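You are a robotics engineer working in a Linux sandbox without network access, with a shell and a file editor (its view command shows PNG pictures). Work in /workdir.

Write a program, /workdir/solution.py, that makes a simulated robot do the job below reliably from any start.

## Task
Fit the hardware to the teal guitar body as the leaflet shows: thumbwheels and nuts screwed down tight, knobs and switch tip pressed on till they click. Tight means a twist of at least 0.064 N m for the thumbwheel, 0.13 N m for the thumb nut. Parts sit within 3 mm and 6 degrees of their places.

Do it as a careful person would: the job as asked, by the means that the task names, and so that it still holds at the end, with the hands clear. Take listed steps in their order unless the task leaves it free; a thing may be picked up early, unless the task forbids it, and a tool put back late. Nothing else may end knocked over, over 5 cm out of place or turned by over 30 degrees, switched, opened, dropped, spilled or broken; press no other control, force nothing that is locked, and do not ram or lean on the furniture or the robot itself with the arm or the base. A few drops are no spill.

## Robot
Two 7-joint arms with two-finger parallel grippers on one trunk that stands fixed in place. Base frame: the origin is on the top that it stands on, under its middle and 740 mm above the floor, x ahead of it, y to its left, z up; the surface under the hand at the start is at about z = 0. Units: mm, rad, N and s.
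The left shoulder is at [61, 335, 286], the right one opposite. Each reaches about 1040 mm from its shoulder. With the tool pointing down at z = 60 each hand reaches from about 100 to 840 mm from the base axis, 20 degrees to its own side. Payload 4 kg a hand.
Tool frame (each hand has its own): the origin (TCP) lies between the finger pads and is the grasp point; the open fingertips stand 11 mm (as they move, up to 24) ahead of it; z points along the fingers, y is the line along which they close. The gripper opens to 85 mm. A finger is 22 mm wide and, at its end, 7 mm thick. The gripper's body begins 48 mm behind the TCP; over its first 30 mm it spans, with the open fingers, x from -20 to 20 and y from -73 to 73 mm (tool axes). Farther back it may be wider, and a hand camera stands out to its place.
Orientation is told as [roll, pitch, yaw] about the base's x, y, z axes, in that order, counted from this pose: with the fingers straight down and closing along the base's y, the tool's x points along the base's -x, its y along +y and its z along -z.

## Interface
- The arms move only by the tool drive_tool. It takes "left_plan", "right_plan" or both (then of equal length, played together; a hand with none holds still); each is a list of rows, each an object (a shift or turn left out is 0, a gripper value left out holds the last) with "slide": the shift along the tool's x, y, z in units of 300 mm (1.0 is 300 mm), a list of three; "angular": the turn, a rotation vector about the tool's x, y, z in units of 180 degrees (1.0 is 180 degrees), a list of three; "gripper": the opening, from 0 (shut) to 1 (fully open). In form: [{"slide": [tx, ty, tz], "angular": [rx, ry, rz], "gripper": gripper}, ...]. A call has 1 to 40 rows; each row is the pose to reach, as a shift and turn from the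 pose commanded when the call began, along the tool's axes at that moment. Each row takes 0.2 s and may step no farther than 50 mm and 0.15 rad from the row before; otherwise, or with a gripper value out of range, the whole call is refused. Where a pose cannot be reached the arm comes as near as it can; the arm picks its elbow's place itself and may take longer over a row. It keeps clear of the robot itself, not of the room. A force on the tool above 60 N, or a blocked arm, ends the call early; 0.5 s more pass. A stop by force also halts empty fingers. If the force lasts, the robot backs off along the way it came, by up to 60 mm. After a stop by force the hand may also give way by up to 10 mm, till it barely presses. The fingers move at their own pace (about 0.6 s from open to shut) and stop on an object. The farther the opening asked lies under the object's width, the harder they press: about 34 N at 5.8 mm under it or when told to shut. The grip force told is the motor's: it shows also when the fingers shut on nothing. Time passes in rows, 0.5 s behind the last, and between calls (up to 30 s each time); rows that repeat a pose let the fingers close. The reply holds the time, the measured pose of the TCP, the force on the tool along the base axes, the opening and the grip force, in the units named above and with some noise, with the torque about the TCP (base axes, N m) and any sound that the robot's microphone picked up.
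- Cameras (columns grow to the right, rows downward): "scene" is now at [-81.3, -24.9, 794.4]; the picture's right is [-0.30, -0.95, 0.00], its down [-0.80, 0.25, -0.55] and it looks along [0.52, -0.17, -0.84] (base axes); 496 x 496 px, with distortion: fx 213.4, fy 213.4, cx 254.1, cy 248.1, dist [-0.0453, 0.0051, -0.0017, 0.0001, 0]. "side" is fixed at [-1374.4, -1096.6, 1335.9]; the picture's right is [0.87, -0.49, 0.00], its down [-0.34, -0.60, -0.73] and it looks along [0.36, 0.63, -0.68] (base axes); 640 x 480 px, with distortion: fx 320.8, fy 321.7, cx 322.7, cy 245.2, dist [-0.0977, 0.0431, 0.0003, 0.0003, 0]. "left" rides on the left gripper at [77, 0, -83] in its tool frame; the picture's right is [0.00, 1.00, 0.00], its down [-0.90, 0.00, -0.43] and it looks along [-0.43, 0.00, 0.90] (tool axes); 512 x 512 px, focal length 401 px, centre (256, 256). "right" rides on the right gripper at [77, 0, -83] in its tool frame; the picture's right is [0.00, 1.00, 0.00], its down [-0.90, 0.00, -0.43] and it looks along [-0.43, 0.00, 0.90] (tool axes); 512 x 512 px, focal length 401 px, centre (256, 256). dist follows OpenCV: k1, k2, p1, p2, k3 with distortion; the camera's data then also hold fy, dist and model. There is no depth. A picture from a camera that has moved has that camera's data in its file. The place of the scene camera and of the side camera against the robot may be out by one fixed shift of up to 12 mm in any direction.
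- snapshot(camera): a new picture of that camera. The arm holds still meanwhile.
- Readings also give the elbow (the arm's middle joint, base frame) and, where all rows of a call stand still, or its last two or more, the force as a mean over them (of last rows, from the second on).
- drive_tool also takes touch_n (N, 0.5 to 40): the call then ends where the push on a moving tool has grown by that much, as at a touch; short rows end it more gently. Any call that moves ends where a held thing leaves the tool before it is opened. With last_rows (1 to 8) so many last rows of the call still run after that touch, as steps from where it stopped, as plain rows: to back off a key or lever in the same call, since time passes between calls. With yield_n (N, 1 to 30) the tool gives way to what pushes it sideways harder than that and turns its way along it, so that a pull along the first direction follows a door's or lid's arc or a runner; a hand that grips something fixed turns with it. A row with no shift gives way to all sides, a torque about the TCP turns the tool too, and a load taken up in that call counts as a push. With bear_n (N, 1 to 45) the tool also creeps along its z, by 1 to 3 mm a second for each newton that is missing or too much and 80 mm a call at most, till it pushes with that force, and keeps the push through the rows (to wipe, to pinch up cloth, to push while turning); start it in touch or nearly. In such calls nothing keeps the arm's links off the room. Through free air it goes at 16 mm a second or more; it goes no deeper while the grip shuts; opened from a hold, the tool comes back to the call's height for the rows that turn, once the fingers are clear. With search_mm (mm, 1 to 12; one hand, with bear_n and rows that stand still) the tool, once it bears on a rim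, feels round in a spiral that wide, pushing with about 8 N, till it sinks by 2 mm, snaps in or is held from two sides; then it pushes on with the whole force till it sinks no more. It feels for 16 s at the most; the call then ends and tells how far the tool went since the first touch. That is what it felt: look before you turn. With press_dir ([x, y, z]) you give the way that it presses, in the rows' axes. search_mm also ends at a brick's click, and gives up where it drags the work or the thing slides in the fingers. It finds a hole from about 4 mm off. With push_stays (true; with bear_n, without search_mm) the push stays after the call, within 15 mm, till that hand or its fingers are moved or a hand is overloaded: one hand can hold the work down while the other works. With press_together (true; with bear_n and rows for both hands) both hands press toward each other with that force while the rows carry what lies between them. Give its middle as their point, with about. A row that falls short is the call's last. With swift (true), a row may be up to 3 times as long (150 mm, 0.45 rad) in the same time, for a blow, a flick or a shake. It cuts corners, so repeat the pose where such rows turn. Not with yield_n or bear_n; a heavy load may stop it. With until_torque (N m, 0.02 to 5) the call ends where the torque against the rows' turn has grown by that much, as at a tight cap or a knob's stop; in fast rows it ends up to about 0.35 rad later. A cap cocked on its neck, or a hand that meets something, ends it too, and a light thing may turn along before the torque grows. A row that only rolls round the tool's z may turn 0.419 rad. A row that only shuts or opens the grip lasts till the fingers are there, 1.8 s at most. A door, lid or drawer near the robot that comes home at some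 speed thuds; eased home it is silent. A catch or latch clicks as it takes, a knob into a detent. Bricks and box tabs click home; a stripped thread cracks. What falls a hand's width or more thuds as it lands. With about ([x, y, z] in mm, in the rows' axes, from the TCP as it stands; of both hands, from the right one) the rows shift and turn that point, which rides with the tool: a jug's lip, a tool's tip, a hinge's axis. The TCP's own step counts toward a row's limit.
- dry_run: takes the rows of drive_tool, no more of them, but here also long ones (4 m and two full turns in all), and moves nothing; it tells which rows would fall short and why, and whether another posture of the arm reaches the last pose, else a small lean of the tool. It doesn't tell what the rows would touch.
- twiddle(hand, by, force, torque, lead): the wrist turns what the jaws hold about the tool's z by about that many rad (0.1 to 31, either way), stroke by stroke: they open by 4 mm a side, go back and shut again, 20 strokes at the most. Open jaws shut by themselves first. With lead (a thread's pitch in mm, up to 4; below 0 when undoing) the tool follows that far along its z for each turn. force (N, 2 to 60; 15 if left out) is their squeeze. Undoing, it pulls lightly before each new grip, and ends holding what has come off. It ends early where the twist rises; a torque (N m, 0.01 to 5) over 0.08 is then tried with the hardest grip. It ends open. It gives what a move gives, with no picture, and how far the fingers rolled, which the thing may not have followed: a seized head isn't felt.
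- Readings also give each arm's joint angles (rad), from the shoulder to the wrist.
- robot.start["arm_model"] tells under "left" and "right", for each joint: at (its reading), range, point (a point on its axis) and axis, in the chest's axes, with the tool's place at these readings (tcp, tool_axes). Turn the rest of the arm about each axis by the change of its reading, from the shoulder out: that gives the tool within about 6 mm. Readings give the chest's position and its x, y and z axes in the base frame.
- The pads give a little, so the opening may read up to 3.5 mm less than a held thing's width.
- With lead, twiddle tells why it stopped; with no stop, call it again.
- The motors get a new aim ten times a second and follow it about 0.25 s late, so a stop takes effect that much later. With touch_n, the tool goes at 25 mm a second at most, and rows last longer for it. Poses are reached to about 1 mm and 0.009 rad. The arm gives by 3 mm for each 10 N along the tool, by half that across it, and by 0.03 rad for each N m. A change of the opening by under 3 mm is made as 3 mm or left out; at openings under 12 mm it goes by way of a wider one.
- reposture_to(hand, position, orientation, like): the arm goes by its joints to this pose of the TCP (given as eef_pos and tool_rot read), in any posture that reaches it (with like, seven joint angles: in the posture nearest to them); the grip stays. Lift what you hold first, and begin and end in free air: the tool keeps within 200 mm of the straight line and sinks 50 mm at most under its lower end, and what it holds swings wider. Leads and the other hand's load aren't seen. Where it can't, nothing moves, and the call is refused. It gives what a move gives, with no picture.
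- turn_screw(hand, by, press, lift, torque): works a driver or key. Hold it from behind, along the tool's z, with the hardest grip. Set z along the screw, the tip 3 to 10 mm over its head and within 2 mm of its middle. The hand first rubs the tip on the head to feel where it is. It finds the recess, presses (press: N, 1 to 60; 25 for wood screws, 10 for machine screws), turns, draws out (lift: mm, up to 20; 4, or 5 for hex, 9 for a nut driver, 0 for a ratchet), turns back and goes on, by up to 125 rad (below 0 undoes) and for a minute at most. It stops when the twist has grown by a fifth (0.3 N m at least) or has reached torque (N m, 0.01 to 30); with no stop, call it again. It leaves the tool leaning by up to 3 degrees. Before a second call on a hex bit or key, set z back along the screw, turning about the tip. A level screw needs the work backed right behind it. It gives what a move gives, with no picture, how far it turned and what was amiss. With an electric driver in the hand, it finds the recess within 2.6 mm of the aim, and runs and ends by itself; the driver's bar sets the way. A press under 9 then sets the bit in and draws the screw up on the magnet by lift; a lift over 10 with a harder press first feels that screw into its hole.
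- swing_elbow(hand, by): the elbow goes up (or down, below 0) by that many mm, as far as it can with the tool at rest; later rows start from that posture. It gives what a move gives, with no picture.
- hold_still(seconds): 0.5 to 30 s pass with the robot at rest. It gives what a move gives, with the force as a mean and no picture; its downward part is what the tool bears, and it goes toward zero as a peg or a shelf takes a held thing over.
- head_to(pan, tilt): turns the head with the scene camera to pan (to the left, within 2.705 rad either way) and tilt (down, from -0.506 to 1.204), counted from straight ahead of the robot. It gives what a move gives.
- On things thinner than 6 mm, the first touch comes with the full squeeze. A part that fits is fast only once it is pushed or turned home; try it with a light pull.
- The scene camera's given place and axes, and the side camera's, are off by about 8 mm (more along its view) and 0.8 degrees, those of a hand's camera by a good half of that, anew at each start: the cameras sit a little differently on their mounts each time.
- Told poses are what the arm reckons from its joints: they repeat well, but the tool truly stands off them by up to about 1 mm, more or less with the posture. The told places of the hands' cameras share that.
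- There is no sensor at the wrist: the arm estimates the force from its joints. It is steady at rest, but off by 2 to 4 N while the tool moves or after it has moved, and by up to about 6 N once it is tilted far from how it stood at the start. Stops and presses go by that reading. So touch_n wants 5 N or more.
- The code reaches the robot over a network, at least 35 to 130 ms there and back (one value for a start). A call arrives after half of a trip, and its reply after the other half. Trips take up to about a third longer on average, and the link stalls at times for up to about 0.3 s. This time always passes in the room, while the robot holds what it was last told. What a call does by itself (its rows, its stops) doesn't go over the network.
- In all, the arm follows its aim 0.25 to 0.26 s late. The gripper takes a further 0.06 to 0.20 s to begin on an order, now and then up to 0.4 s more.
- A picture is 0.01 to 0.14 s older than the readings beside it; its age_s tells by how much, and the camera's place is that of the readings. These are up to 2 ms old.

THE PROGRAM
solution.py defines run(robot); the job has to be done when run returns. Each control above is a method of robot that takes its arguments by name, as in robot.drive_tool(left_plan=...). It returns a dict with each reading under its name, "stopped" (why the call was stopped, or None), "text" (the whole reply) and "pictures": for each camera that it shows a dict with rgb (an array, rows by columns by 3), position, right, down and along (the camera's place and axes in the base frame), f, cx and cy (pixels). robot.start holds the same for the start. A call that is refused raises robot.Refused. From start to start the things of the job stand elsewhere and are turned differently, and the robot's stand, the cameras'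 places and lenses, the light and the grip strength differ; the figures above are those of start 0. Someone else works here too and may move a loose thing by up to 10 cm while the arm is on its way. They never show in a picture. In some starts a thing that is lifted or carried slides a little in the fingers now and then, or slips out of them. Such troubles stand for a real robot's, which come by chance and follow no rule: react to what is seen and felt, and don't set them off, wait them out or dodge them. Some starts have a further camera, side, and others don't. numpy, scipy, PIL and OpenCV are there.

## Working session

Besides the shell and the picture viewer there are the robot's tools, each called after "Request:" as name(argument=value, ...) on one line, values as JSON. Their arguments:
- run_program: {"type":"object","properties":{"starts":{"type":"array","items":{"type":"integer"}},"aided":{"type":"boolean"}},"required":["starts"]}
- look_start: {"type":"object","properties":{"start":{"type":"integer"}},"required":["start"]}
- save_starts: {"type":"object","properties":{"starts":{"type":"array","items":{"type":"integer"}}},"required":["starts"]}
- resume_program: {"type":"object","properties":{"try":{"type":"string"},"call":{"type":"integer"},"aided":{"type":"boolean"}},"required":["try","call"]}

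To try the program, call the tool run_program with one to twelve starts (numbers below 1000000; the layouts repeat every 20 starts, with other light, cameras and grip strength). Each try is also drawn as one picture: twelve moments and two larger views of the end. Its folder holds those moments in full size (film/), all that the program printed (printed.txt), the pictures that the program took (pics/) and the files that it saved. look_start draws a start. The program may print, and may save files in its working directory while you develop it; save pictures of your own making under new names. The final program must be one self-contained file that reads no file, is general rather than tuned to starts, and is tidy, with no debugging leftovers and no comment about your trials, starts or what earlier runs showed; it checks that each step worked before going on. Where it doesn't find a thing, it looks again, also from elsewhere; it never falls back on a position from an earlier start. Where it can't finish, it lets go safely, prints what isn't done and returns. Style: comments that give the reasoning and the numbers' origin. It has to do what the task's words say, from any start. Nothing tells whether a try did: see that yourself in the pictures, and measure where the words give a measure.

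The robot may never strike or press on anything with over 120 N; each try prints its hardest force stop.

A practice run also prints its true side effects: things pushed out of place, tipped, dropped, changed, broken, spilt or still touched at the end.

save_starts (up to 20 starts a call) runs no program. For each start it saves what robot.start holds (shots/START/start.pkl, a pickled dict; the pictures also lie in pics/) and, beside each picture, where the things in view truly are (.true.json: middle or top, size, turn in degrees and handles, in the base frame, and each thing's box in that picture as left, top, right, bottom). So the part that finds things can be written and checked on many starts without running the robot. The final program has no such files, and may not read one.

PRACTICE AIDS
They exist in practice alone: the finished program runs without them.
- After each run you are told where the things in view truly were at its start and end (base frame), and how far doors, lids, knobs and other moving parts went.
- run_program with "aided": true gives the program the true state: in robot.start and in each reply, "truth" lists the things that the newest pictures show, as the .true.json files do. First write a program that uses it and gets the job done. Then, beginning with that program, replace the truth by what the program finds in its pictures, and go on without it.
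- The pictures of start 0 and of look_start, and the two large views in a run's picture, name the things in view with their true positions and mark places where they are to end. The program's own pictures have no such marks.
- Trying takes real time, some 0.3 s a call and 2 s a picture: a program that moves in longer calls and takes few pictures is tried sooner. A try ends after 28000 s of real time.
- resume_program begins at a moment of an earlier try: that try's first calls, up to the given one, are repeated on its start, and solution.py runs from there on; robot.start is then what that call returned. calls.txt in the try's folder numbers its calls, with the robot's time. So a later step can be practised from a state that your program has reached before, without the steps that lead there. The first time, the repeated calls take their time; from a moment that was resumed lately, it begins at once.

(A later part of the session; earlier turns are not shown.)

Request:
run_program(starts=[42,44,47,48,49,50,51,52,54,57,58,59])

```text
start 42: the program ran to its end; ended at 2618 s after 1497 calls; force stops 0; side effects: none; picture: runs/019_start42/film.png
truly, at the start (base frame, mm): tailpiece spacer middle [399.0, 245.0, 6.0], turned 63.0 degrees; guitar bridge middle [380.0, 436.0, 9.0], turned -94.0 degrees; tailpiece middle [405.0, 293.0, 8.0], turned 102.0 degrees; neck pickup middle [254.0, -449.0, 13.0], turned -34.0 degrees; pickup ring middle [598.0, -277.0, 4.0], turned 77.0 degrees; bridge pickup middle [408.0, -387.0, 13.0], turned 27.0 degrees; pickup ring middle [191.0, -336.0, 6.0], turned 41.0 degrees; pickguard middle [483.0, -294.0, 16.0], turned -90.0 degrees; switch ring middle [483.0, -395.0, 16.0], turned -90.0 degrees; thumbwheel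 middle [465.0, 243.0, 6.0], turned -167.0 degrees; thumb nut middle [560.0, 406.0, 6.0], turned -173.0 degrees; thumb nut middle [141.0, 143.0, 6.0], turned -155.0 degrees; volume knob middle [223.0, 296.0, 10.0], turned 168.0 degrees; volume knob middle [259.0, 344.0, 10.0], turned 88.0 degrees; tone knob middle [327.0, 386.0, 10.0], turned 139.0 degrees; tone knob middle [316.0, 253.0, 10.0], turned 97.0 degrees
truly, at the end (base frame, mm): tailpiece spacer middle [306.0, 103.0, 50.0], turned -84.0 degrees; guitar bridge middle [348.0, 53.0, 63.0], turned -90.0 degrees; tailpiece middle [348.0, 103.0, 60.0], turned 90.0 degrees; neck pickup middle [348.0, -84.0, 45.0], turned 90.0 degrees; pickup ring middle [348.0, 13.0, 50.0], turned -89.0 degrees; bridge pickup middle [348.0, 13.0, 45.0], turned 90.0 degrees; pickup ring middle [347.0, -84.0, 50.0], turned 90.0 degrees; pickguard middle [275.0, -68.0, 54.0], turned -90.0 degrees; switch ring middle [432.0, -139.0, 48.0], turned -40.0 degrees; thumb nut middle [307.0, 103.0, 72.0], turned 124.0 degrees; thumb nut middle [389.0, 103.0, 72.0], turned 169.0 degrees; volume knob middle [250.0, 25.0, 56.0], turned 153.0 degrees; volume knob middle [232.0, 75.0, 56.0], turned 73.0 degrees; tone knob middle [280.0, 160.0, 56.0], turned 123.0 degrees; tone knob middle [242.0, 125.0, 56.0], turned 110.0 degrees; valve cage middle [301.0, 750.0, 114.0], turned -90.0 degrees
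Trying again: the switch ring cannot be brought to its seat in this grip.
Trying again: the switch ring cannot be brought to its seat in this grip.
All parts are fitted.

start 44: the program ran to its end; ended at 2569 s after 1492 calls; force stops 0; side effects: none; picture: runs/019_start44/film.png
truly, at the start (base frame, mm): tailpiece spacer middle [249.0, 303.0, 6.0], turned -6.0 degrees; guitar bridge middle [392.0, 194.0, 9.0], turned 16.0 degrees; tailpiece middle [486.0, 157.0, 8.0], turned -110.0 degrees; neck pickup middle [401.0, -399.0, 13.0], turned -123.0 degrees; pickup ring middle [630.0, -420.0, 4.0], turned 160.0 degrees; bridge pickup middle [107.0, -440.0, 11.0], turned 126.0 degrees; pickup ring middle [250.0, -410.0, 6.0], turned 117.0 degrees; pickguard middle [492.0, -400.0, 16.0], turned -90.0 degrees; switch ring middle [493.0, -501.0, 16.0], turned -90.0 degrees; thumbwheel middle [163.0, 140.0, 4.0], turned -162.0 degrees; thumbwheel middle [152.0, -47.0, 4.0], turned -78.0 degrees; thumb nut middle [290.0, 260.0, 8.0], turned 80.0 degrees; thumb nut middle [567.0, 180.0, 6.0], turned 87.0 degrees; volume knob middle [541.0, 289.0, 8.0], turned 21.0 degrees; volume knob middle [445.0, 243.0, 10.0], turned 49.0 degrees; tone knob middle [139.0, 262.0, 8.0], turned 9.0 degrees
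truly, at the end (base frame, mm): tailpiece spacer middle [307.0, 4.0, 50.0], turned -38.0 degrees; guitar bridge middle [348.0, -46.0, 63.0], turned -90.0 degrees; tailpiece middle [348.0, 4.0, 60.0], turned 90.0 degrees; neck pickup middle [349.0, -184.0, 45.0], turned -90.0 degrees; pickup ring middle [349.0, -87.0, 50.0], turned -90.0 degrees; bridge pickup middle [348.0, -87.0, 45.0], turned -90.0 degrees; pickup ring middle [349.0, -184.0, 50.0], turned 90.0 degrees; pickguard middle [274.0, -169.0, 54.0], turned -90.0 degrees; switch ring middle [433.0, -239.0, 48.0], turned -41.0 degrees; thumbwheel middle [311.0, -47.0, 52.0], turned -130.0 degrees; thumb nut middle [307.0, 3.0, 72.0], turned 48.0 degrees; thumb nut middle [389.0, 4.0, 72.0], turned -31.0 degrees; volume knob middle [232.0, -25.0, 56.0], turned -39.0 degrees; volume knob middle [250.0, -75.0, 56.0], turned 4.0 degrees; tone knob middle [280.0, 60.0, 56.0], turned 72.0 degrees; tone knob middle [242.0, 25.0, 56.0], turned -66.0 degrees
Trying again: the right arm was stopped: stopped in row 3 (right hand): the held thing left the tool; the commanded pose is now the measured one.
All parts are fitted.

start 47: the program ran to its end; ended at 2538 s after 1533 calls; force stops 0; side effects: none; picture: runs/019_start47/film.png
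truly, at the start (base frame, mm): tailpiece spacer middle [520.0, -122.0, 5.0], turned -101.0 degrees; guitar bridge middle [329.0, -154.0, 9.0], turned -118.0 degrees; tailpiece middle [109.0, -56.0, 6.0], turned -23.0 degrees; neck pickup middle [142.0, -638.0, 11.0], turned 160.0 degrees; pickup ring middle [251.0, -771.0, 6.0], turned 171.0 degrees; bridge pickup middle [409.0, -832.0, 13.0], turned -6.0 degrees; pickup ring middle [391.0, -660.0, 6.0], turned 100.0 degrees; pickguard middle [483.0, -694.0, 16.0], turned -90.0 degrees; switch ring middle [483.0, -795.0, 16.0], turned -90.0 degrees; thumbwheel middle [469.0, -86.0, 6.0], turned 147.0 degrees; thumbwheel middle [509.0, -48.0, 6.0], turned -86.0 degrees; thumb nut middle [239.0, -46.0, 8.0], turned -97.0 degrees; thumb nut middle [330.0, 40.0, 8.0], turned 85.0 degrees; volume knob middle [450.0, -164.0, 10.0], turned 64.0 degrees; volume knob middle [117.0, -227.0, 8.0], turned 146.0 degrees; tone knob middle [567.0, 12.0, 8.0], turned 107.0 degrees
truly, at the end (base frame, mm): guitar bridge middle [349.0, -347.0, 63.0], turned -90.0 degrees; tailpiece middle [349.0, -297.0, 60.0], turned -90.0 degrees; neck pickup middle [349.0, -485.0, 45.0], turned -90.0 degrees; pickup ring middle [349.0, -484.0, 50.0], turned -90.0 degrees; bridge pickup middle [348.0, -388.0, 45.0], turned -91.0 degrees; pickup ring middle [349.0, -388.0, 50.0], turned -91.0 degrees; pickguard middle [275.0, -468.0, 54.0], turned -90.0 degrees; switch ring middle [433.0, -539.0, 48.0], turned -75.0 degrees; thumbwheel middle [312.0, -347.0, 52.0], turned 120.0 degrees; thumbwheel middle [386.0, -347.0, 52.0], turned -111.0 degrees; thumb nut middle [308.0, -297.0, 72.0], turned -132.0 degrees; thumb nut middle [390.0,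 -297.0, 72.0], turned -163.0 degrees; volume knob middle [251.0, -375.0, 56.0], turned 34.0 degrees; volume knob middle [233.0, -325.0, 56.0], turned 157.0 degrees; tone knob middle [243.0, -275.0, 56.0], turned 63.0 degrees; tone knob middle [281.0, -240.0, 56.0], turned -40.0 degrees
The thumbwheel is not at [509. -48.]; looking for it.
All parts are fitted.

start 48: the program ran to its end; ended at 5421 s after 3668 calls; force stops 0; side effects: none; picture: runs/019_start48/film.png
truly, at the start (base frame, mm): tailpiece spacer middle [560.0, 144.0, 4.0], turned 100.0 degrees; tailpiece spacer middle [353.0, 341.0, 6.0], turned -117.0 degrees; guitar bridge middle [154.0, 211.0, 8.0], turned 62.0 degrees; tailpiece middle [379.0, 145.0, 8.0], turned 85.0 degrees; neck pickup middle [197.0, -382.0, 13.0], turned 90.0 degrees; pickup ring middle [504.0, -578.0, 4.0], turned -87.0 degrees; bridge pickup middle [201.0, -513.0, 13.0], turned -131.0 degrees; pickup ring middle [329.0, -472.0, 6.0], turned 108.0 degrees; pickguard middle [518.0, -396.0, 15.0], turned -62.0 degrees; switch ring middle [564.0, -486.0, 14.0], turned -62.0 degrees; thumbwheel middle [285.0, 196.0, 6.0], turned 175.0 degrees; thumbwheel middle [237.0, 179.0, 6.0], turned 129.0 degrees; thumb nut middle [508.0, 204.0, 8.0], turned 43.0 degrees; thumb nut middle [466.0, 213.0, 8.0], turned -34.0 degrees; volume knob middle [104.0, 44.0, 8.0], turned 97.0 degrees; volume knob middle [400.0, 265.0, 10.0], turned -11.0 degrees
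truly, at the end (base frame, mm): guitar bridge middle [349.0, -47.0, 63.0], turned -90.0 degrees; tailpiece middle [349.0, 3.0, 60.0], turned 90.0 degrees; neck pickup middle [349.0, -184.0, 45.0], turned 91.0 degrees; pickup ring middle [356.0, -101.0, 58.0], turned 96.0 degrees; bridge pickup middle [348.0, -87.0, 45.0], turned 90.0 degrees; pickup ring middle [355.0, -75.0, 71.0], turned 70.0 degrees; pickguard middle [276.0, -169.0, 54.0], turned -90.0 degrees; switch ring middle [433.0, -240.0, 48.0], turned -32.0 degrees; thumbwheel middle [386.0, -47.0, 52.0], turned 102.0 degrees; thumb nut middle [308.0, 3.0, 72.0], turned -22.0 degrees; thumb nut middle [390.0, 3.0, 72.0], turned -89.0 degrees; volume knob middle [104.0, 44.0, 8.0], turned 97.0 degrees; volume knob middle [156.0, -60.0, 8.0], turned -11.0 degrees; tone knob middle [243.0, 25.0, 56.0], turned 104.0 degrees; tone knob middle [281.0, 60.0, 56.0], turned 19.0 degrees; switch tip middle [433.0, -240.0, 63.0], turned -38.0 degrees
The bridge is not at [155. 212.]; looking for it.
The pickup ring is not at [344. -87.]; looking for it.
Trying again: no hand had room to take a pickup ring.
The pickup ring is not at [345. -84.]; looking for it.
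Trying again: no pickup ring is to be seen on the bench.
Trying again: the pickup ring does not go onto its seat.
Trying again: the pickup ring cannot be brought to its seat in this grip.
Trying again: the pickup ring does not go onto its seat.
Trying again: the pickup ring cannot be brought to its seat in this grip.
Trying again: the right arm was stopped: stopped in row 3 (right hand): the held thing left the tool; the commanded pose is now the measured one.
Trying again: no pickup ring is to be seen on the bench.
Trying again: no pickup ring is to be seen on the bench.
Trying again: no pickup ring is to be seen on the bench.
Trying again: no pickup ring is to be seen on the bench.
gave up no pickup ring is to be seen on the bench
Not done: pickup ring, pickup ring, pickguard, switch ring, switch tip, tone knob, tone knob, volume knob, volume knob.
The pickup ring is not at [542. 163.]; looking for it.
The pickup ring is not at [541. 157.]; looking for it.
Trying again: no hand had room to take a pickup ring.
The pickup ring is not at [541. 156.]; looking for it.
Trying again: no pickup ring is to be seen on the bench.
Trying again: no pickup ring is to be seen on the bench.
Trying again: no pickup ring is to be seen on the bench.
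Trying again: no pickup ring is to be seen on the bench.
Trying again: no pickup ring is to be seen on the bench.
Trying again: no pickup ring is to be seen on the bench.
Trying again: no pickup ring is to be seen on the bench.
Trying again: no pickup ring is to be seen on the bench.
Trying again: no pickup ring is to be seen on the bench.
Trying again: no pickup ring is to be seen on the bench.
gave up no pickup ring is to be seen on the bench
Not done: pickup ring, pickup ring, pickguard, switch ring, switch tip, tone knob, tone knob, volume knob, volume knob.
Stopped time is up
Not done: pickup ring, pickup ring, volume knob, volume knob.

start 49: the program ran to its end; ended at 2700 s after 1493 calls; force stops 0; side effects: none; picture: runs/019_start49/film.png
truly, at the start (base frame, mm): tailpiece spacer middle [374.0, 312.0, 6.0], turned -125.0 degrees; tailpiece spacer middle [60.0, 201.0, 4.0], turned -59.0 degrees; guitar bridge middle [326.0, 237.0, 9.0], turned -77.0 degrees; tailpiece middle [483.0, 270.0, 8.0], turned 79.0 degrees; neck pickup middle [205.0, -269.0, 13.0], turned -49.0 degrees; pickup ring middle [519.0, -474.0, 5.0], turned -125.0 degrees; bridge pickup middle [185.0, -445.0, 13.0], turned 75.0 degrees; pickup ring middle [379.0, -344.0, 6.0], turned 144.0 degrees; pickguard middle [536.0, -291.0, 15.0], turned -117.0 degrees; switch ring middle [490.0, -380.0, 17.0], turned -117.0 degrees; thumbwheel middle [264.0, 439.0, 6.0], turned -25.0 degrees; thumbwheel middle [282.0, 312.0, 6.0], turned -109.0 degrees; thumb nut middle [212.0, 379.0, 8.0], turned -142.0 degrees; thumb nut middle [449.0, 444.0, 8.0], turned 3.0 degrees; volume knob middle [551.0, 362.0, 8.0], turned -132.0 degrees; volume knob middle [512.0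, 418.0, 10.0], turned 102.0 degrees
truly, at the end (base frame, mm): tailpiece spacer middle [308.0, 103.0, 50.0], turned -138.0 degrees; guitar bridge middle [350.0, 53.0, 63.0], turned -90.0 degrees; tailpiece middle [349.0, 103.0, 60.0], turned 90.0 degrees; neck pickup middle [349.0, -85.0, 45.0], turned -90.0 degrees; pickup ring middle [350.0, 12.0, 50.0], turned -90.0 degrees; bridge pickup middle [350.0, 12.0, 45.0], turned -90.0 degrees; pickup ring middle [349.0, -85.0, 50.0], turned 90.0 degrees; pickguard middle [276.0, -68.0, 54.0], turned -90.0 degrees; switch ring middle [434.0, -140.0, 48.0], turned -82.0 degrees; thumbwheel middle [312.0, 53.0, 52.0], turned -122.0 degrees; thumb nut middle [390.0, 103.0, 72.0], turned 110.0 degrees; thumb nut middle [308.0, 103.0, 72.0], turned -151.0 degrees; volume knob middle [251.0, 25.0, 56.0], turned 171.0 degrees; volume knob middle [233.0, 75.0, 56.0], turned 25.0 degrees; tone knob middle [281.0, 160.0, 56.0], turned 50.0 degrees; tone knob middle [243.0, 125.0, 56.0], turned 141.0 degrees
Trying again: the right arm was stopped on its way: stopped in row 11 (right hand): the held thing left the tool; the commanded pose is now the measured one.
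All parts are fitted.

start 50: the program ran to its end; ended at 5348 s after 3518 calls; force stops 0; side effects: none; picture: runs/019_start50/film.png
truly, at the start (base frame, mm): guitar bridge middle [246.0, 96.0, 9.0], turned -99.0 degrees; tailpiece middle [484.0, 257.0, 8.0], turned -59.0 degrees; neck pickup middle [182.0, -418.0, 13.0], turned 60.0 degrees; pickup ring middle [287.0, -419.0, 6.0], turned -84.0 degrees; bridge pickup middle [148.0, -580.0, 13.0], turned 162.0 degrees; pickup ring middle [363.0, -552.0, 6.0], turned 39.0 degrees; pickguard middle [476.0, -440.0, 15.0], turned -87.0 degrees; switch ring middle [481.0, -541.0, 14.0], turned -87.0 degrees; thumbwheel middle [321.0, 102.0, 6.0], turned 137.0 degrees; thumbwheel middle [263.0, 155.0, 6.0], turned 89.0 degrees; thumb nut middle [15.0, 270.0, 6.0], turned -170.0 degrees; thumb nut middle [95.0, 70.0, 6.0], turned -112.0 degrees; volume knob middle [486.0, 173.0, 8.0], turned 170.0 degrees; tone knob middle [323.0, 273.0, 10.0], turned 44.0 degrees; tone knob middle [431.0, 152.0, 10.0], turned 103.0 degrees; leaflet middle [576.0, -150.0, 133.0], turned -90.0 degrees
truly, at the end (base frame, mm): tailpiece spacer middle [257.0, -46.0, 50.0], turned 144.0 degrees; guitar bridge middle [299.0, -96.0, 63.0], turned -90.0 degrees; tailpiece middle [299.0, -47.0, 60.0], turned -90.0 degrees; neck pickup middle [298.0, -234.0, 45.0], turned 90.0 degrees; pickup ring middle [295.0, -139.0, 56.0], turned 91.0 degrees; bridge pickup middle [299.0, -138.0, 45.0], turned -89.0 degrees; pickup ring middle [340.0, -131.0, 64.0], turned -93.0 degrees; pickguard middle [226.0, -219.0, 54.0], turned -90.0 degrees; switch ring middle [384.0, -290.0, 48.0], turned -28.0 degrees;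 thumbwheel middle [262.0, -97.0, 52.0], turned 66.0 degrees; thumb nut middle [340.0, -47.0, 72.0], turned -42.0 degrees; thumb nut middle [258.0, -47.0, 72.0], turned -162.0 degrees; volume knob middle [201.0, -125.0, 56.0], turned 117.0 degrees; volume knob middle [183.0, -75.0, 56.0], turned -78.0 degrees; tone knob middle [231.0, 10.0, 56.0], turned 164.0 degrees; tone knob middle [193.0, -25.0, 56.0], turned 104.0 degrees
in: no hand had room to take a pickup ring.
The pickup ring is not at [ 295. -140.]; looking for it.
Trying again: no pickup ring is to be seen on the bench.
Trying again: neither hand gets to [ 335. -158.   78.].
Trying again: neither hand gets to [ 335. -158.   78.].
The pickup ring is not at [ 295. -139.]; looking for it.
Trying again: no hand had room to take a pickup ring.
The pickup ring is not at [ 295. -138.]; looking for it.
Trying again: no pickup ring is to be seen on the bench.
The pickup ring is not at [ 294. -140.]; looking for it.
Trying again: no hand had room to take a pickup ring.
The pickup ring is not at [ 294. -139.]; looking for it.
Trying again: no pickup ring is to be seen on the bench.
Trying again: neither hand gets to [ 335. -158.   78.].
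Trying again: neither hand gets to [ 335. -158.   78.].
gave up neither hand gets to [ 335. -158.   78.]
Not done: pickup ring, pickup ring, pickguard, switch ring, switch tip, tone knob, tone knob, volume knob, volume knob.
The pickup ring is not at [ 295. -139.]; looking for it.
Trying again: no hand had room to take a pickup ring.
The pickup ring is not at [ 295. -139.]; looking for it.
Trying again: no pickup ring is to be seen on the bench.
The pickup ring is not at [ 294. -140.]; looking for it.
Trying again: no hand had room to take a pickup ring.
The pickup ring is not at [ 294. -139.]; looking for it.
Trying again: no pickup ring is to be seen on the bench.
The pickup ring is not at [ 295. -139.]; looking for it.
Trying again: no hand had room to take a pickup ring.
The pickup ring is not at [ 295. -138.]; looking for it.
Trying again: no pickup ring is to be seen on the bench.
The pickup ring is not at [ 295. -139.]; looking for it.
Trying again: no hand had room to take a pickup ring.
The pickup ring is not at [ 294. -139.]; looking for it.
Trying again: no pickup ring is to be seen on the bench.
The pickup ring is not at [ 295. -138.]; looking for it.
Trying again: no hand had room to take a pickup ring.
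The pickup ring is not at [ 295. -138.]; looking for it.
Trying again: no pickup ring is to be seen on the bench.
The pickup ring is not at [ 295. -139.]; looking for it.
Trying again: no hand had room to take a pickup ring.
The pickup ring is not at [ 295. -140.]; looking for it.
gave up no pickup ring is to be seen on the bench
Not done: pickup ring, pickup ring, pickguard, switch ring, switch tip, tone knob, tone knob, volume knob, volume knob.
Not done: pickup ring, pickup ring.

start 51: the program ran to its end; ended at 5404 s after 3160 calls; force stops 0; side effects: none; picture: runs/019_start51/film.png
truly, at the start (base frame, mm): guitar bridge middle [505.0, 425.0, 8.0], turned -29.0 degrees; tailpiece middle [291.0, 275.0, 8.0], turned -95.0 degrees; neck pickup middle [287.0, -471.0, 13.0], turned -143.0 degrees; pickup ring middle [407.0, -303.0, 6.0], turned -81.0 degrees; bridge pickup middle [127.0, -248.0, 11.0], turned 177.0 degrees; pickup ring middle [570.0, -424.0, 4.0], turned -32.0 degrees; pickguard middle [388.0, -415.0, 16.0], turned -69.0 degrees; switch ring middle [424.0, -510.0, 16.0], turned -69.0 degrees; thumbwheel middle [221.0, 376.0, 6.0], turned -37.0 degrees; thumb nut middle [451.0, 225.0, 8.0], turned -70.0 degrees; thumb nut middle [573.0, 235.0, 6.0], turned -111.0 degrees; volume knob middle [397.0, 290.0, 10.0], turned -12.0 degrees; volume knob middle [524.0, 277.0, 9.0], turned 33.0 degrees; tone knob middle [485.0, 338.0, 10.0], turned -91.0 degrees; tone knob middle [349.0, 342.0, 10.0], turned -26.0 degrees; switch tip middle [88.0, 246.0, 6.0], turned 18.0 degrees
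truly, at the end (base frame, mm): guitar bridge middle [349.0, 4.0, 63.0], turned 90.0 degrees; tailpiece middle [349.0, 53.0, 60.0], turned -90.0 degrees; neck pickup middle [348.0, -134.0, 45.0], turned -90.0 degrees; pickup ring middle [348.0, -133.0, 50.0], turned -90.0 degrees; bridge pickup middle [349.0, -38.0, 45.0], turned 89.0 degrees; pickup ring middle [350.0, -37.0, 50.0], turned 90.0 degrees; pickguard middle [277.0, -119.0, 57.0], turned -87.0 degrees; switch ring middle [425.0, -510.0, 16.0], turned -68.0 degrees; thumb nut middle [308.0, 53.0, 72.0], turned -106.0 degrees; thumb nut middle [390.0, 53.0, 72.0], turned -161.0 degrees; volume knob middle [397.0, 290.0, 10.0], turned -12.0 degrees; volume knob middle [524.0, 277.0, 9.0], turned 33.0 degrees; tone knob middle [485.0, 338.0, 10.0], turned -91.0 degrees; tone knob middle [349.0, 342.0, 10.0], turned -26.0 degrees; switch tip middle [88.0, 246.0, 6.0], turned 18.0 degrees; valve cage middle [301.0, 700.0, 114.0], turned -90.0 degrees
Trying again: the right arm was stopped on its way: stopped in row 1 (right hand): the held thing left the tool; the commanded pose is now the measured one.
The pickguard is not at [ 279. -120.]; looking for it.
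Trying again: no hand had room to take a pickguard.
The pickguard is not at [ 279. -120.]; looking for it.
Trying again: no hand had room to take a pickguard.
The pickguard is not at [ 277. -111.]; looking for it.
The pickguard is not at [ 278. -111.]; looking for it.
The pickguard is not at [278. -97.]; looking for it.
The pickguard is not at [280. -77.]; looking for it.
The pickguard is not at [ 279. -120.]; looking for it.
Trying again: no hand had room to take a pickguard.
The pickguard is not at [ 279. -120.]; looking for it.
Trying again: no hand had room to take a pickguard.
The pickguard is not at [279. -91.]; looking for it.
The pickguard is not at [ 680. -609.]; looking for it.
Trying again: no pickguard is to be seen on the bench.
The pickguard is not at [ 279. -121.]; looking for it.
Trying again: no hand had room to take a pickguard.
The pickguard is not at [ 278. -121.]; looking for it.
Trying again: no hand had room to take a pickguard.
The pickguard is not at [ 278. -111.]; looking for it.
The pickguard is not at [ 278. -111.]; looking for it.
The pickguard is not at [280. -91.]; looking for it.
Stopped time is up
Not done: pickguard, switch ring, switch tip, tone knob, tone knob, volume knob, volume knob.

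start 52: the program ran to its end; ended at 2581 s after 1520 calls; force stops 0; side effects: none; picture: runs/019_start52/film.png
truly, at the start (base frame, mm): tailpiece spacer middle [375.0, 14.0, 6.0], turned 137.0 degrees; guitar bridge middle [281.0, 57.0, 9.0], turned -91.0 degrees; tailpiece middle [74.0, 126.0, 6.0], turned 47.0 degrees; neck pickup middle [274.0, -695.0, 13.0], turned -165.0 degrees; pickup ring middle [101.0, -580.0, 5.0], turned 58.0 degrees; bridge pickup middle [282.0, -574.0, 13.0], turned -36.0 degrees; pickup ring middle [578.0, -583.0, 4.0], turned 33.0 degrees; pickguard middle [412.0, -600.0, 16.0], turned -113.0 degrees; switch ring middle [373.0, -694.0, 16.0], turned -113.0 degrees; thumbwheel middle [334.0, -22.0, 6.0], turned 32.0 degrees; thumbwheel middle [15.0, -77.0, 4.0], turned -105.0 degrees; thumb nut middle [335.0, 128.0, 8.0], turned -153.0 degrees; thumb nut middle [192.0, 96.0, 8.0], turned 70.0 degrees; volume knob middle [423.0, -18.0, 10.0], turned -175.0 degrees; volume knob middle [409.0, 98.0, 10.0], turned -135.0 degrees; tone knob middle [243.0, 151.0, 10.0], turned -79.0 degrees
truly, at the end (base frame, mm): tailpiece spacer middle [257.0, -147.0, 50.0], turned 107.0 degrees; guitar bridge middle [299.0, -197.0, 63.0], turned -90.0 degrees; tailpiece middle [299.0, -146.0, 60.0], turned -90.0 degrees; neck pickup middle [299.0, -335.0, 45.0], turned -90.0 degrees; pickup ring middle [300.0, -335.0, 50.0], turned 89.0 degrees; bridge pickup middle [298.0, -238.0, 45.0], turned 90.0 degrees; pickup ring middle [299.0, -238.0, 50.0], turned -90.0 degrees; pickguard middle [225.0, -319.0, 54.0], turned -90.0 degrees; switch ring middle [383.0, -390.0, 48.0], turned -83.0 degrees; thumbwheel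 middle [262.0, -197.0, 52.0], turned 38.0 degrees; thumb nut middle [258.0, -147.0, 72.0], turned 21.0 degrees; volume knob middle [183.0, -175.0, 56.0], turned -176.0 degrees; volume knob middle [201.0, -225.0, 56.0], turned -178.0 degrees; tone knob middle [231.0, -90.0, 56.0], turned -139.0 degrees; tone knob middle [193.0, -125.0, 56.0], turned -107.0 degrees; switch tip middle [383.0, -390.0, 63.0], turned -43.0 degrees
Trying again: the right arm was stopped on its way: stopped in row 10 (right hand): the held thing left the tool; the commanded pose is now the measured one.
The volume knob is not at [409.  98.]; looking for it.
All parts are fitted.

start 54: the program ran to its end; ended at 2684 s after 1504 calls; force stops 0; side effects: none; picture: runs/019_start54/film.png
truly, at the start (base frame, mm): tailpiece spacer middle [39.0, 215.0, 4.0], turned 40.0 degrees; tailpiece spacer middle [460.0, 160.0, 6.0], turned 79.0 degrees; guitar bridge middle [113.0, 116.0, 8.0], turned -97.0 degrees; tailpiece middle [240.0, 60.0, 8.0], turned 22.0 degrees; neck pickup middle [220.0, -668.0, 13.0], turned 143.0 degrees; pickup ring middle [304.0, -682.0, 6.0], turned 4.0 degrees; bridge pickup middle [163.0, -522.0, 13.0], turned 90.0 degrees; pickup ring middle [279.0, -522.0, 6.0], turned -149.0 degrees; pickguard middle [423.0, -537.0, 16.0], turned -84.0 degrees; switch ring middle [434.0, -638.0, 16.0], turned -84.0 degrees; thumbwheel middle [345.0, 38.0, 6.0], turned 166.0 degrees; thumbwheel middle [362.0, 194.0, 6.0], turned 131.0 degrees; thumb nut middle [100.0, 57.0, 6.0], turned -35.0 degrees; thumb nut middle [412.0, 65.0, 8.0], turned 178.0 degrees; volume knob middle [536.0, 116.0, 8.0], turned 115.0 degrees; volume knob middle [172.0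, 56.0, 10.0], turned 19.0 degrees
truly, at the end (base frame, mm): tailpiece spacer middle [258.0, -147.0, 50.0], turned 37.0 degrees; guitar bridge middle [298.0, -196.0, 63.0], turned 91.0 degrees; tailpiece middle [298.0, -146.0, 60.0], turned -90.0 degrees; neck pickup middle [299.0, -334.0, 45.0], turned -90.0 degrees; pickup ring middle [299.0, -237.0, 50.0], turned 90.0 degrees; bridge pickup middle [299.0, -237.0, 45.0], turned -90.0 degrees; pickup ring middle [300.0, -334.0, 50.0], turned -90.0 degrees; pickguard middle [226.0, -319.0, 54.0], turned -90.0 degrees; switch ring middle [383.0, -389.0, 48.0], turned -68.0 degrees; thumbwheel middle [262.0, -197.0, 52.0], turned 138.0 degrees; thumb nut middle [340.0, -147.0, 72.0], turned -85.0 degrees; thumb nut middle [258.0, -147.0, 72.0], turned 158.0 degrees; volume knob middle [201.0, -225.0, 56.0], turned 73.0 degrees; volume knob middle [183.0, -175.0, 56.0], turned 20.0 degrees; tone knob middle [230.0, -90.0, 56.0], turned 99.0 degrees; tone knob middle [193.0, -125.0, 56.0], turned -128.0 degrees
All parts are fitted.

start 57: the program ran to its end; ended at 2586 s after 1500 calls; force stops 0; side effects: none; picture: runs/019_start57/film.png
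truly, at the start (base frame, mm): guitar bridge middle [177.0, 434.0, 8.0], turned 46.0 degrees; tailpiece middle [392.0, 333.0, 8.0], turned -84.0 degrees; neck pickup middle [490.0, -368.0, 12.0], turned 79.0 degrees; pickup ring middle [629.0, -284.0, 4.0], turned -5.0 degrees; bridge pickup middle [295.0, -365.0, 12.0], turned 83.0 degrees; pickup ring middle [225.0, -226.0, 6.0], turned -36.0 degrees; pickguard middle [442.0, -194.0, 16.0], turned -69.0 degrees; switch ring middle [477.0, -288.0, 16.0], turned -69.0 degrees; thumbwheel middle [136.0, 295.0, 4.0], turned -35.0 degrees; thumbwheel middle [351.0, 494.0, 6.0], turned -100.0 degrees; thumb nut middle [302.0, 347.0, 8.0], turned 58.0 degrees; thumb nut middle [427.0, 455.0, 8.0], turned -91.0 degrees; volume knob middle [522.0, 498.0, 9.0], turned 57.0 degrees; volume knob middle [372.0, 427.0, 10.0], turned -117.0 degrees; tone knob middle [589.0, 351.0, 8.0], turned -105.0 degrees; tone knob middle [528.0, 379.0, 9.0], turned -148.0 degrees
truly, at the end (base frame, mm): tailpiece spacer middle [308.0, 204.0, 50.0], turned 92.0 degrees; guitar bridge middle [349.0, 154.0, 63.0], turned 90.0 degrees; tailpiece middle [347.0, 204.0, 60.0], turned -90.0 degrees; neck pickup middle [349.0, 16.0, 45.0], turned 89.0 degrees; pickup ring middle [349.0, 16.0, 50.0], turned -90.0 degrees; bridge pickup middle [349.0, 113.0, 45.0], turned -90.0 degrees; pickup ring middle [348.0, 112.0, 50.0], turned -90.0 degrees; pickguard middle [275.0, 32.0, 54.0], turned -90.0 degrees; switch ring middle [433.0, -39.0, 48.0], turned -35.0 degrees; thumbwheel middle [311.0, 154.0, 52.0], turned -140.0 degrees; thumb nut middle [389.0, 204.0, 72.0], turned 13.0 degrees; thumb nut middle [307.0, 204.0, 72.0], turned -159.0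 degrees; volume knob middle [250.0, 126.0, 56.0], turned -93.0 degrees; volume knob middle [232.0, 176.0, 56.0], turned 169.0 degrees; tone knob middle [242.0, 226.0, 56.0], turned 150.0 degrees; tone knob middle [280.0, 261.0, 56.0], turned -150.0 degrees
Trying again: the left arm was stopped on its way: stopped in row 9 (left hand): the held thing left the tool; the commanded pose is now the measured one.
All parts are fitted.

start 58: the program ran to its end; ended at 2478 s after 1495 calls; force stops 0; side effects: none; picture: runs/019_start58/film.png
truly, at the start (base frame, mm): guitar bridge middle [363.0, 239.0, 9.0], turned 3.0 degrees; tailpiece middle [82.0, 167.0, 6.0], turned 50.0 degrees; neck pickup middle [352.0, -534.0, 13.0], turned -122.0 degrees; pickup ring middle [211.0, -359.0, 6.0], turned 99.0 degrees; bridge pickup middle [328.0, -355.0, 13.0], turned 25.0 degrees; pickup ring middle [546.0, -573.0, 5.0], turned -112.0 degrees; pickguard middle [505.0, -389.0, 16.0], turned -98.0 degrees; switch ring middle [490.0, -489.0, 16.0], turned -98.0 degrees; thumbwheel middle [520.0, 252.0, 6.0], turned 64.0 degrees; thumbwheel middle [510.0, 142.0, 6.0], turned -26.0 degrees; thumb nut middle [202.0, 217.0, 8.0], turned 2.0 degrees; thumb nut middle [412.0, 321.0, 8.0], turned -84.0 degrees; volume knob middle [244.0, 166.0, 10.0], turned 93.0 degrees; volume knob middle [337.0, 328.0, 10.0], turned -156.0 degrees; tone knob middle [148.0, 283.0, 8.0], turned -174.0 degrees; tone knob middle [435.0, 195.0, 10.0], turned 89.0 degrees
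truly, at the end (base frame, mm): guitar bridge middle [349.0, -46.0, 63.0], turned -90.0 degrees; tailpiece middle [350.0, 3.0, 60.0], turned -90.0 degrees; neck pickup middle [349.0, -185.0, 45.0], turned -90.0 degrees; pickup ring middle [349.0, -185.0, 50.0], turned 90.0 degrees; bridge pickup middle [348.0, -88.0, 45.0], turned 90.0 degrees; pickup ring middle [348.0, -89.0, 50.0], turned 90.0 degrees; pickguard middle [276.0, -168.0, 54.0], turned -90.0 degrees; switch ring middle [433.0, -239.0, 48.0], turned -53.0 degrees; thumb nut middle [308.0, 3.0, 72.0], turned -31.0 degrees; thumb nut middle [390.0, 3.0, 72.0], turned -105.0 degrees; volume knob middle [251.0, -75.0, 56.0], turned 78.0 degrees; volume knob middle [233.0, -25.0, 56.0], turned -81.0 degrees; tone knob middle [281.0, 60.0, 56.0], turned -111.0 degrees; tone knob middle [243.0, 25.0, 56.0], turned 89.0 degrees; valve cage middle [301.0, 650.0, 114.0], turned -90.0 degrees; valve amplifier middle [340.0, 650.0, 60.0], turned -90.0 degrees
All parts are fitted.

start 59: the program ran to its end; ended at 2628 s after 1517 calls; force stops 0; side effects: none; picture: runs/019_start59/film.png
truly, at the start (base frame, mm): guitar bridge middle [88.0, 449.0, 7.0], turned -118.0 degrees; tailpiece middle [335.0, 329.0, 8.0], turned -13.0 degrees; neck pickup middle [339.0, -289.0, 13.0], turned -5.0 degrees; pickup ring middle [523.0, -410.0, 4.0], turned -94.0 degrees; bridge pickup middle [140.0, -228.0, 13.0], turned -49.0 degrees; pickup ring middle [593.0, -262.0, 4.0], turned -118.0 degrees; pickguard middle [411.0, -230.0, 16.0], turned -91.0 degrees; switch ring middle [409.0, -331.0, 16.0], turned -91.0 degrees; thumbwheel middle [476.0, 341.0, 4.0], turned -77.0 degrees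; thumbwheel middle [399.0, 450.0, 6.0], turned 97.0 degrees; thumb nut middle [428.0, 383.0, 8.0], turned 44.0 degrees; thumb nut middle [229.0, 350.0, 8.0], turned 3.0 degrees; volume knob middle [397.0, 285.0, 10.0], turned 29.0 degrees; volume knob middle [2.0, 196.0, 8.0], turned 30.0 degrees; tone knob middle [199.0, 405.0, 10.0], turned 120.0 degrees; tone knob middle [512.0, 424.0, 8.0], turned -148.0 degrees
truly, at the end (base frame, mm): tailpiece spacer middle [257.0, 154.0, 50.0], turned 110.0 degrees; guitar bridge middle [298.0, 104.0, 63.0], turned 90.0 degrees; tailpiece middle [299.0, 153.0, 60.0], turned -90.0 degrees; neck pickup middle [298.0, -35.0, 45.0], turned 90.0 degrees; pickup ring middle [298.0, 62.0, 50.0], turned 90.0 degrees; bridge pickup middle [299.0, 63.0, 45.0], turned -90.0 degrees; pickup ring middle [299.0, -34.0, 50.0], turned -90.0 degrees; pickguard middle [225.0, -18.0, 54.0], turned -89.0 degrees; switch ring middle [383.0, -89.0, 48.0], turned -73.0 degrees; thumb nut middle [340.0, 153.0, 72.0], turned -26.0 degrees; thumb nut middle [258.0, 153.0, 72.0], turned -9.0 degrees; volume knob middle [183.0, 125.0, 56.0], turned 45.0 degrees; volume knob middle [201.0, 75.0, 56.0], turned -15.0 degrees; tone knob middle [231.0, 210.0, 56.0], turned 105.0 degrees; tone knob middle [193.0, 175.0, 56.0], turned 153.0 degrees; valve cage middle [251.0, 800.0, 114.0], turned -90.0 degrees
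All parts are fitted.
```

```bash
cd /workdir; cat dev/lg.sh; for s in 42 44 47 48 49 50 51 52 54 57 58 59; do tail -1 runs/019_start$s/log.txt; done; grep -n "pickup ring" runs/019_start48/log.txt | head -5; awk '/--- pickup ring/{f=1} f' runs/019_start48/log.txt | cut -c1-200 | head -70
```

```text
#!/bin/bash
# lg.sh RUN [from-pattern] [lines]
grep -v -e 'swing_elbow' -e '^  File' -e '^    [~^a-z]' -e '^$' /workdir/runs/$1/log.txt | awk '!/ found / || $2!="#33" && $2!="#34" && $2!="#32"' | sed -e 's/np.float64//g' -e 's/  */ /g' -e 's/\[ /[/g' | cut -c1-${W:-170}
  2618 #177 END cpu 68.76 MB 265
  2569 #179 END cpu 67.98 MB 294
  2538 #184 END cpu 83.69 MB 262
  5421 #573 END cpu 406.32 MB 322
  2700 #175 END cpu 75.03 MB 267
  5348 #554 END cpu 557.41 MB 401
  5404 #500 END cpu 996.74 MB 326
  2581 #184 END cpu 94.18 MB 278
  2684 #178 END cpu 97.52 MB 273
  2586 #179 END cpu 93.51 MB 282
  2478 #181 END cpu 89.04 MB 266
  2628 #177 END cpu 80.35 MB 280
6:   210 #33 found pickup ring [ 328.93 -471.63    6.  ] 1.89   0.98
8:   210 #33 found pickup ring [ 504.37 -576.87    4.  ] 1.62   0.95
237:  1858 #113 --- pickup ring [0. 0. 0.]
238:  1858 #113 move pickup ring right cost 1.88 w 10.2 lean 0.0 from [ 504.37 -576.87    4.  ] to [348.75 -87.63  45.88]
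239:  1872 #115 loose pickup ring at [ 504.16 -577.41    3.84] off [-0.21 -0.54 -0.16] 0.0 match 0.9 paint 1.0
  1858 #113 --- pickup ring [0. 0. 0.]
  1858 #113 move pickup ring right cost 1.88 w 10.2 lean 0.0 from [ 504.37 -576.87    4.  ] to [348.75 -87.63  45.88]
  1872 #115 loose pickup ring at [ 504.16 -577.41    3.84] off [-0.21 -0.54 -0.16] 0.0 match 0.9 paint 1.0
  1875 #115 down -0.34 [ 0.01 -0.34 -0.34] lift 0.8
  1878 #115 shut 10.6 of 10.2 moved [ 0.01 -0.24 -0.24] lift 0.7
  1895 #117 held pickup ring [-0.15 -0.48 -0.26] [ 1.54 -0.14  1.11] [0.69] | [-0.15 -0.32 -0.91] [ 0.74 -2.03  0.58] [0.68] |
  1895 #117 body off [ 0.14 -0.32  0.36] -0.1 match [0.81 0.73] points 1048
  1899 #117 above [ 0.3  -0.18  2.66] 0.24 depth wanted 1.5
  1901 #117 lowered [ 0.    0.82 -1.34] 0.27 depth 1.38 force [-3.5 -2.5  5.1] lift 3.5
  1919 #117        drive_tool {'bear_n': 10, 'press_dir': [-0.0021291180777170053, -3.27031440809009e-06, 0.9999977334201895], 'search_mm': 4} -> stopped in row 5 (right hand): it sank and bears again
  1921 #117 searched [ -8.7    0.02 -10.94] depth 9.69 force [-3.  -1.4  0.1]
  1921 #117 eased depth 9.69 lift -1.5
  1933 #119 body off [0.24 0.26 0.35] -0.01 match [0.8  0.73] points 974
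  1933 #119       wider [-0.09 -4.05  3.45] [ 0.35 -6.9  -0.14] [0.68 0.46] [0.95 0.92]
  1933 #119 seat pickup ring off [-0.87 -4.96  4.99] angle 6.9 match [0.95 0.92]
  1933 #119 --- pickup ring [0. 0. 0.]
  1970 #126 seek pickup ring [(0.55, 351.0, -87.0, 53.0), (0.0, 347.0, -186.0, 50.0)]
  1970 #126 found pickup ring [350.77 -86.88  50.59] -1.57   0.55
  1970 #126 TROUBLE no hand had room to take a pickup ring
  1974 #126 --- pickup ring [0. 0. 0.]
  1988 #128 body off [-0.03  0.25 -0.35] 0.08 match [0.71 0.66] points 717
  1988 #128 seat pickup ring off [-0.6   0.99  6.73] angle 2.9 match [0.59 0.64]
  1999 #128 pressed home [  3.51  -1.33 -13.24] False
  2009 #130 body off [-0.14 -0.   -0.31] 0.07 match [0.74 0.68] points 835
  2009 #130       wider [-1.42 -5.92 -9.01] [-0.    0.    2.94] [0.34 0.43] [0.48 0.43]
  2009 #130 seat pickup ring off [-3.63 -3.75 -0.09] angle 0.1 match [0.48 0.43]
  2009 #130 --- pickup ring [0. 0. 0.]
  2047 #137 seek pickup ring [(0.0, 349.0, -87.0, 48.0), (0.0, 350.0, -187.0, 49.0)]
  2086 #141 seek pickup ring [(0.25, 539.0, 156.0, 5.0), (0.18, 161.0, -410.0, 4.0), (0.15, 166.0, -227.0, 5.0)]
  2111 #145 seek pickup ring [(0.24, 539.0, 156.0, 5.0), (0.2, 160.0, -412.0, 0.0), (0.2, -27.0, -102.0, 6.0)]
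  2137 #149 seek pickup ring [(0.35, 539.0, 156.0, 5.0), (0.25, 160.0, -418.0, -1.0), (0.24, 159.0, -412.0, -2.0)]
  2170 #153 seek pickup ring [(0.27, 542.0, 160.0, 3.0), (0.26, 542.0, 156.0, 3.0), (0.25, 158.0, -417.0, -2.0)]
  2195 #157 seek pickup ring [(0.27, 542.0, 149.0, 2.0), (0.26, 158.0, -417.0, -3.0), (0.25, 542.0, 157.0, 2.0)]
  2195 #157 TROUBLE no pickup ring is to be seen on the bench
  2203 #157 --- pickup ring [0. 0. 0.]
  2203 #157 move pickup ring right cost 2.53 w 10.2 lean 0.0 from [ 328.93 -471.63    6.  ] to [348.96 -87.45  45.93]
  2221 #159 loose pickup ring at [ 329.4  -471.48    5.84] off [ 0.47  0.15 -0.16] -0.0 match 0.96 paint 1.0
  2225 #159 down -0.03 [ 0.82 -0.12 -0.03] lift 1.8
  2228 #159 shut 9.9 of 10.2 moved [ 0.82 -0.12 -0.13] lift 2.0
  2244 #161 held pickup ring [ 0.07 -0.19  0.06] [ 0.89 -0.1   0.68] [0.7] | [-0.11 -0.07 -0.14] [ 0.23 -1.52  0.23] [0.7] |
  2244 #161 body off [-0.03 -0.29  0.42] -0.14 match [0.74 0.73] points 1047
  2248 #161 above [0.41 0.9  6.59] 0.56 depth wanted 1.5
  2249 #161        drive_tool {'touch_n': 7} -> stopped in row 4 (right hand): the force on the tool changed by as much as was asked; the commanded pose now lies on the row's line, as far along as the
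  2251 #161 lowered [ 0.71 -0.2   6.49] 0.39 depth -6.49 force [-3.2  0.4  0.7] lift -5.3
  2269 #161        drive_tool {'bear_n': 10, 'press_dir': [-0.0017311571994993093, -6.250261441690767e-07, 0.9999985015460572], 'search_mm': 4} -> None | the right tool went since the first touch: [4.
  2276 #161 searched [ 4.41 -0.4   3.29] depth -3.74 force [-5.1 -1.   7.4]
  2277 #161 TROUBLE the pickup ring does not go onto its seat
  2281 #161 --- pickup ring [0. 0. 0.]
  2295 #163 held pickup ring [ 0.16 -0.44  0.34] [-1.06 -0.08  1.37] [0.59] | [-0.14 -0.34 -0.77] [-1.21 -4.74  1.09] [0.71] |
  2295 #163 body off [ 0.06  0.2  -0.74] 0.02 match [0.7  0.52] points 832
  2295 #163 TROUBLE the pickup ring cannot be brought to its seat in this grip
  2304 #164 held pickup ring [ 0.11 -0.11  1.16] [-0.77 -0.03  0.12] [0.74] | [ 0.13 -0.1   1.11] [-0.86 -0.13  0.08] [0.74] |
  2308 #164 put down 1.07 2.3
  2310 #164 --- pickup ring [0. 0. 0.]
  2310 #164 move pickup ring right cost 2.33 w 10.2 lean 0.0 from [ 360.26 -372.06    6.  ] to [348.99 -87.54  45.61]
  2321 #166 loose pickup ring at [ 361.78 -373.06    5.5 ] off [ 1.53 -1.01 -0.5 ] 0.04 match 0.96 paint 1.0
  2325 #166 down -0.4 [-0.21  0.14 -0.4 ] lift 0.0
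  2329 #166 shut 9.9 of 10.2 moved [-0.21  0.14 -0.5 ] lift 1.0
  2342 #168 held pickup ring [-0.16 -0.21 -0.48] [-0.19 -0.12 -0.11] [0.84] | [-0.2  -0.15 -0.85] [-0.46 -1.35 -0.24] [0.84] |
  2342 #168 body off [ 0.01 -0.23  0.13] 0.1 match [0.74 0.69] points 933
  2347 #168 above [0.7  0.24 7.21] 0.47 depth wanted 1.5
  2348 #168        drive_tool {'touch_n': 7} -> stopped in row 5 (right hand): the force on the tool changed by as much as was asked; the commanded pose now lies on the row's line, as far along as the
  2352 #168 lowered [-0.1   0.14  6.51] 0.12 depth -6.43 force [-1.4 -0.7  2.8] lift -6.9
  2369 #168        drive_tool {'bear_n': 10, 'press_dir': [-0.002060880146570412, 2.9096191174657344e-09, 0.999997876384256], 'search_mm': 4} -> None | the right tool went since the first touch: [0.7,
  2372 #168 searched [1.1  1.54 6.21] depth -6.37 force [-2.7  0.7  8.2]
  2373 #168 TROUBLE the pickup ring does not go onto its seat
  2376 #168 --- pickup ring [0. 0. 0.]
  2376 #168 TROUBLE the pickup ring cannot be brought to its seat in this grip
  2384 #169 held pickup ring [-0.11  0.85 -0.09] [ 1.42  0.06 -2.14] [0.86] | [-0.1   0.84 -0.08] [ 1.46  0.15 -2.13] [0.86] |
  2389 #169        drive_tool {'touch_n': 7} -> stopped in row 5 (right hand): the force on the tool changed by as much as was asked; the commanded pose now lies on the row's line, as far along as the
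```

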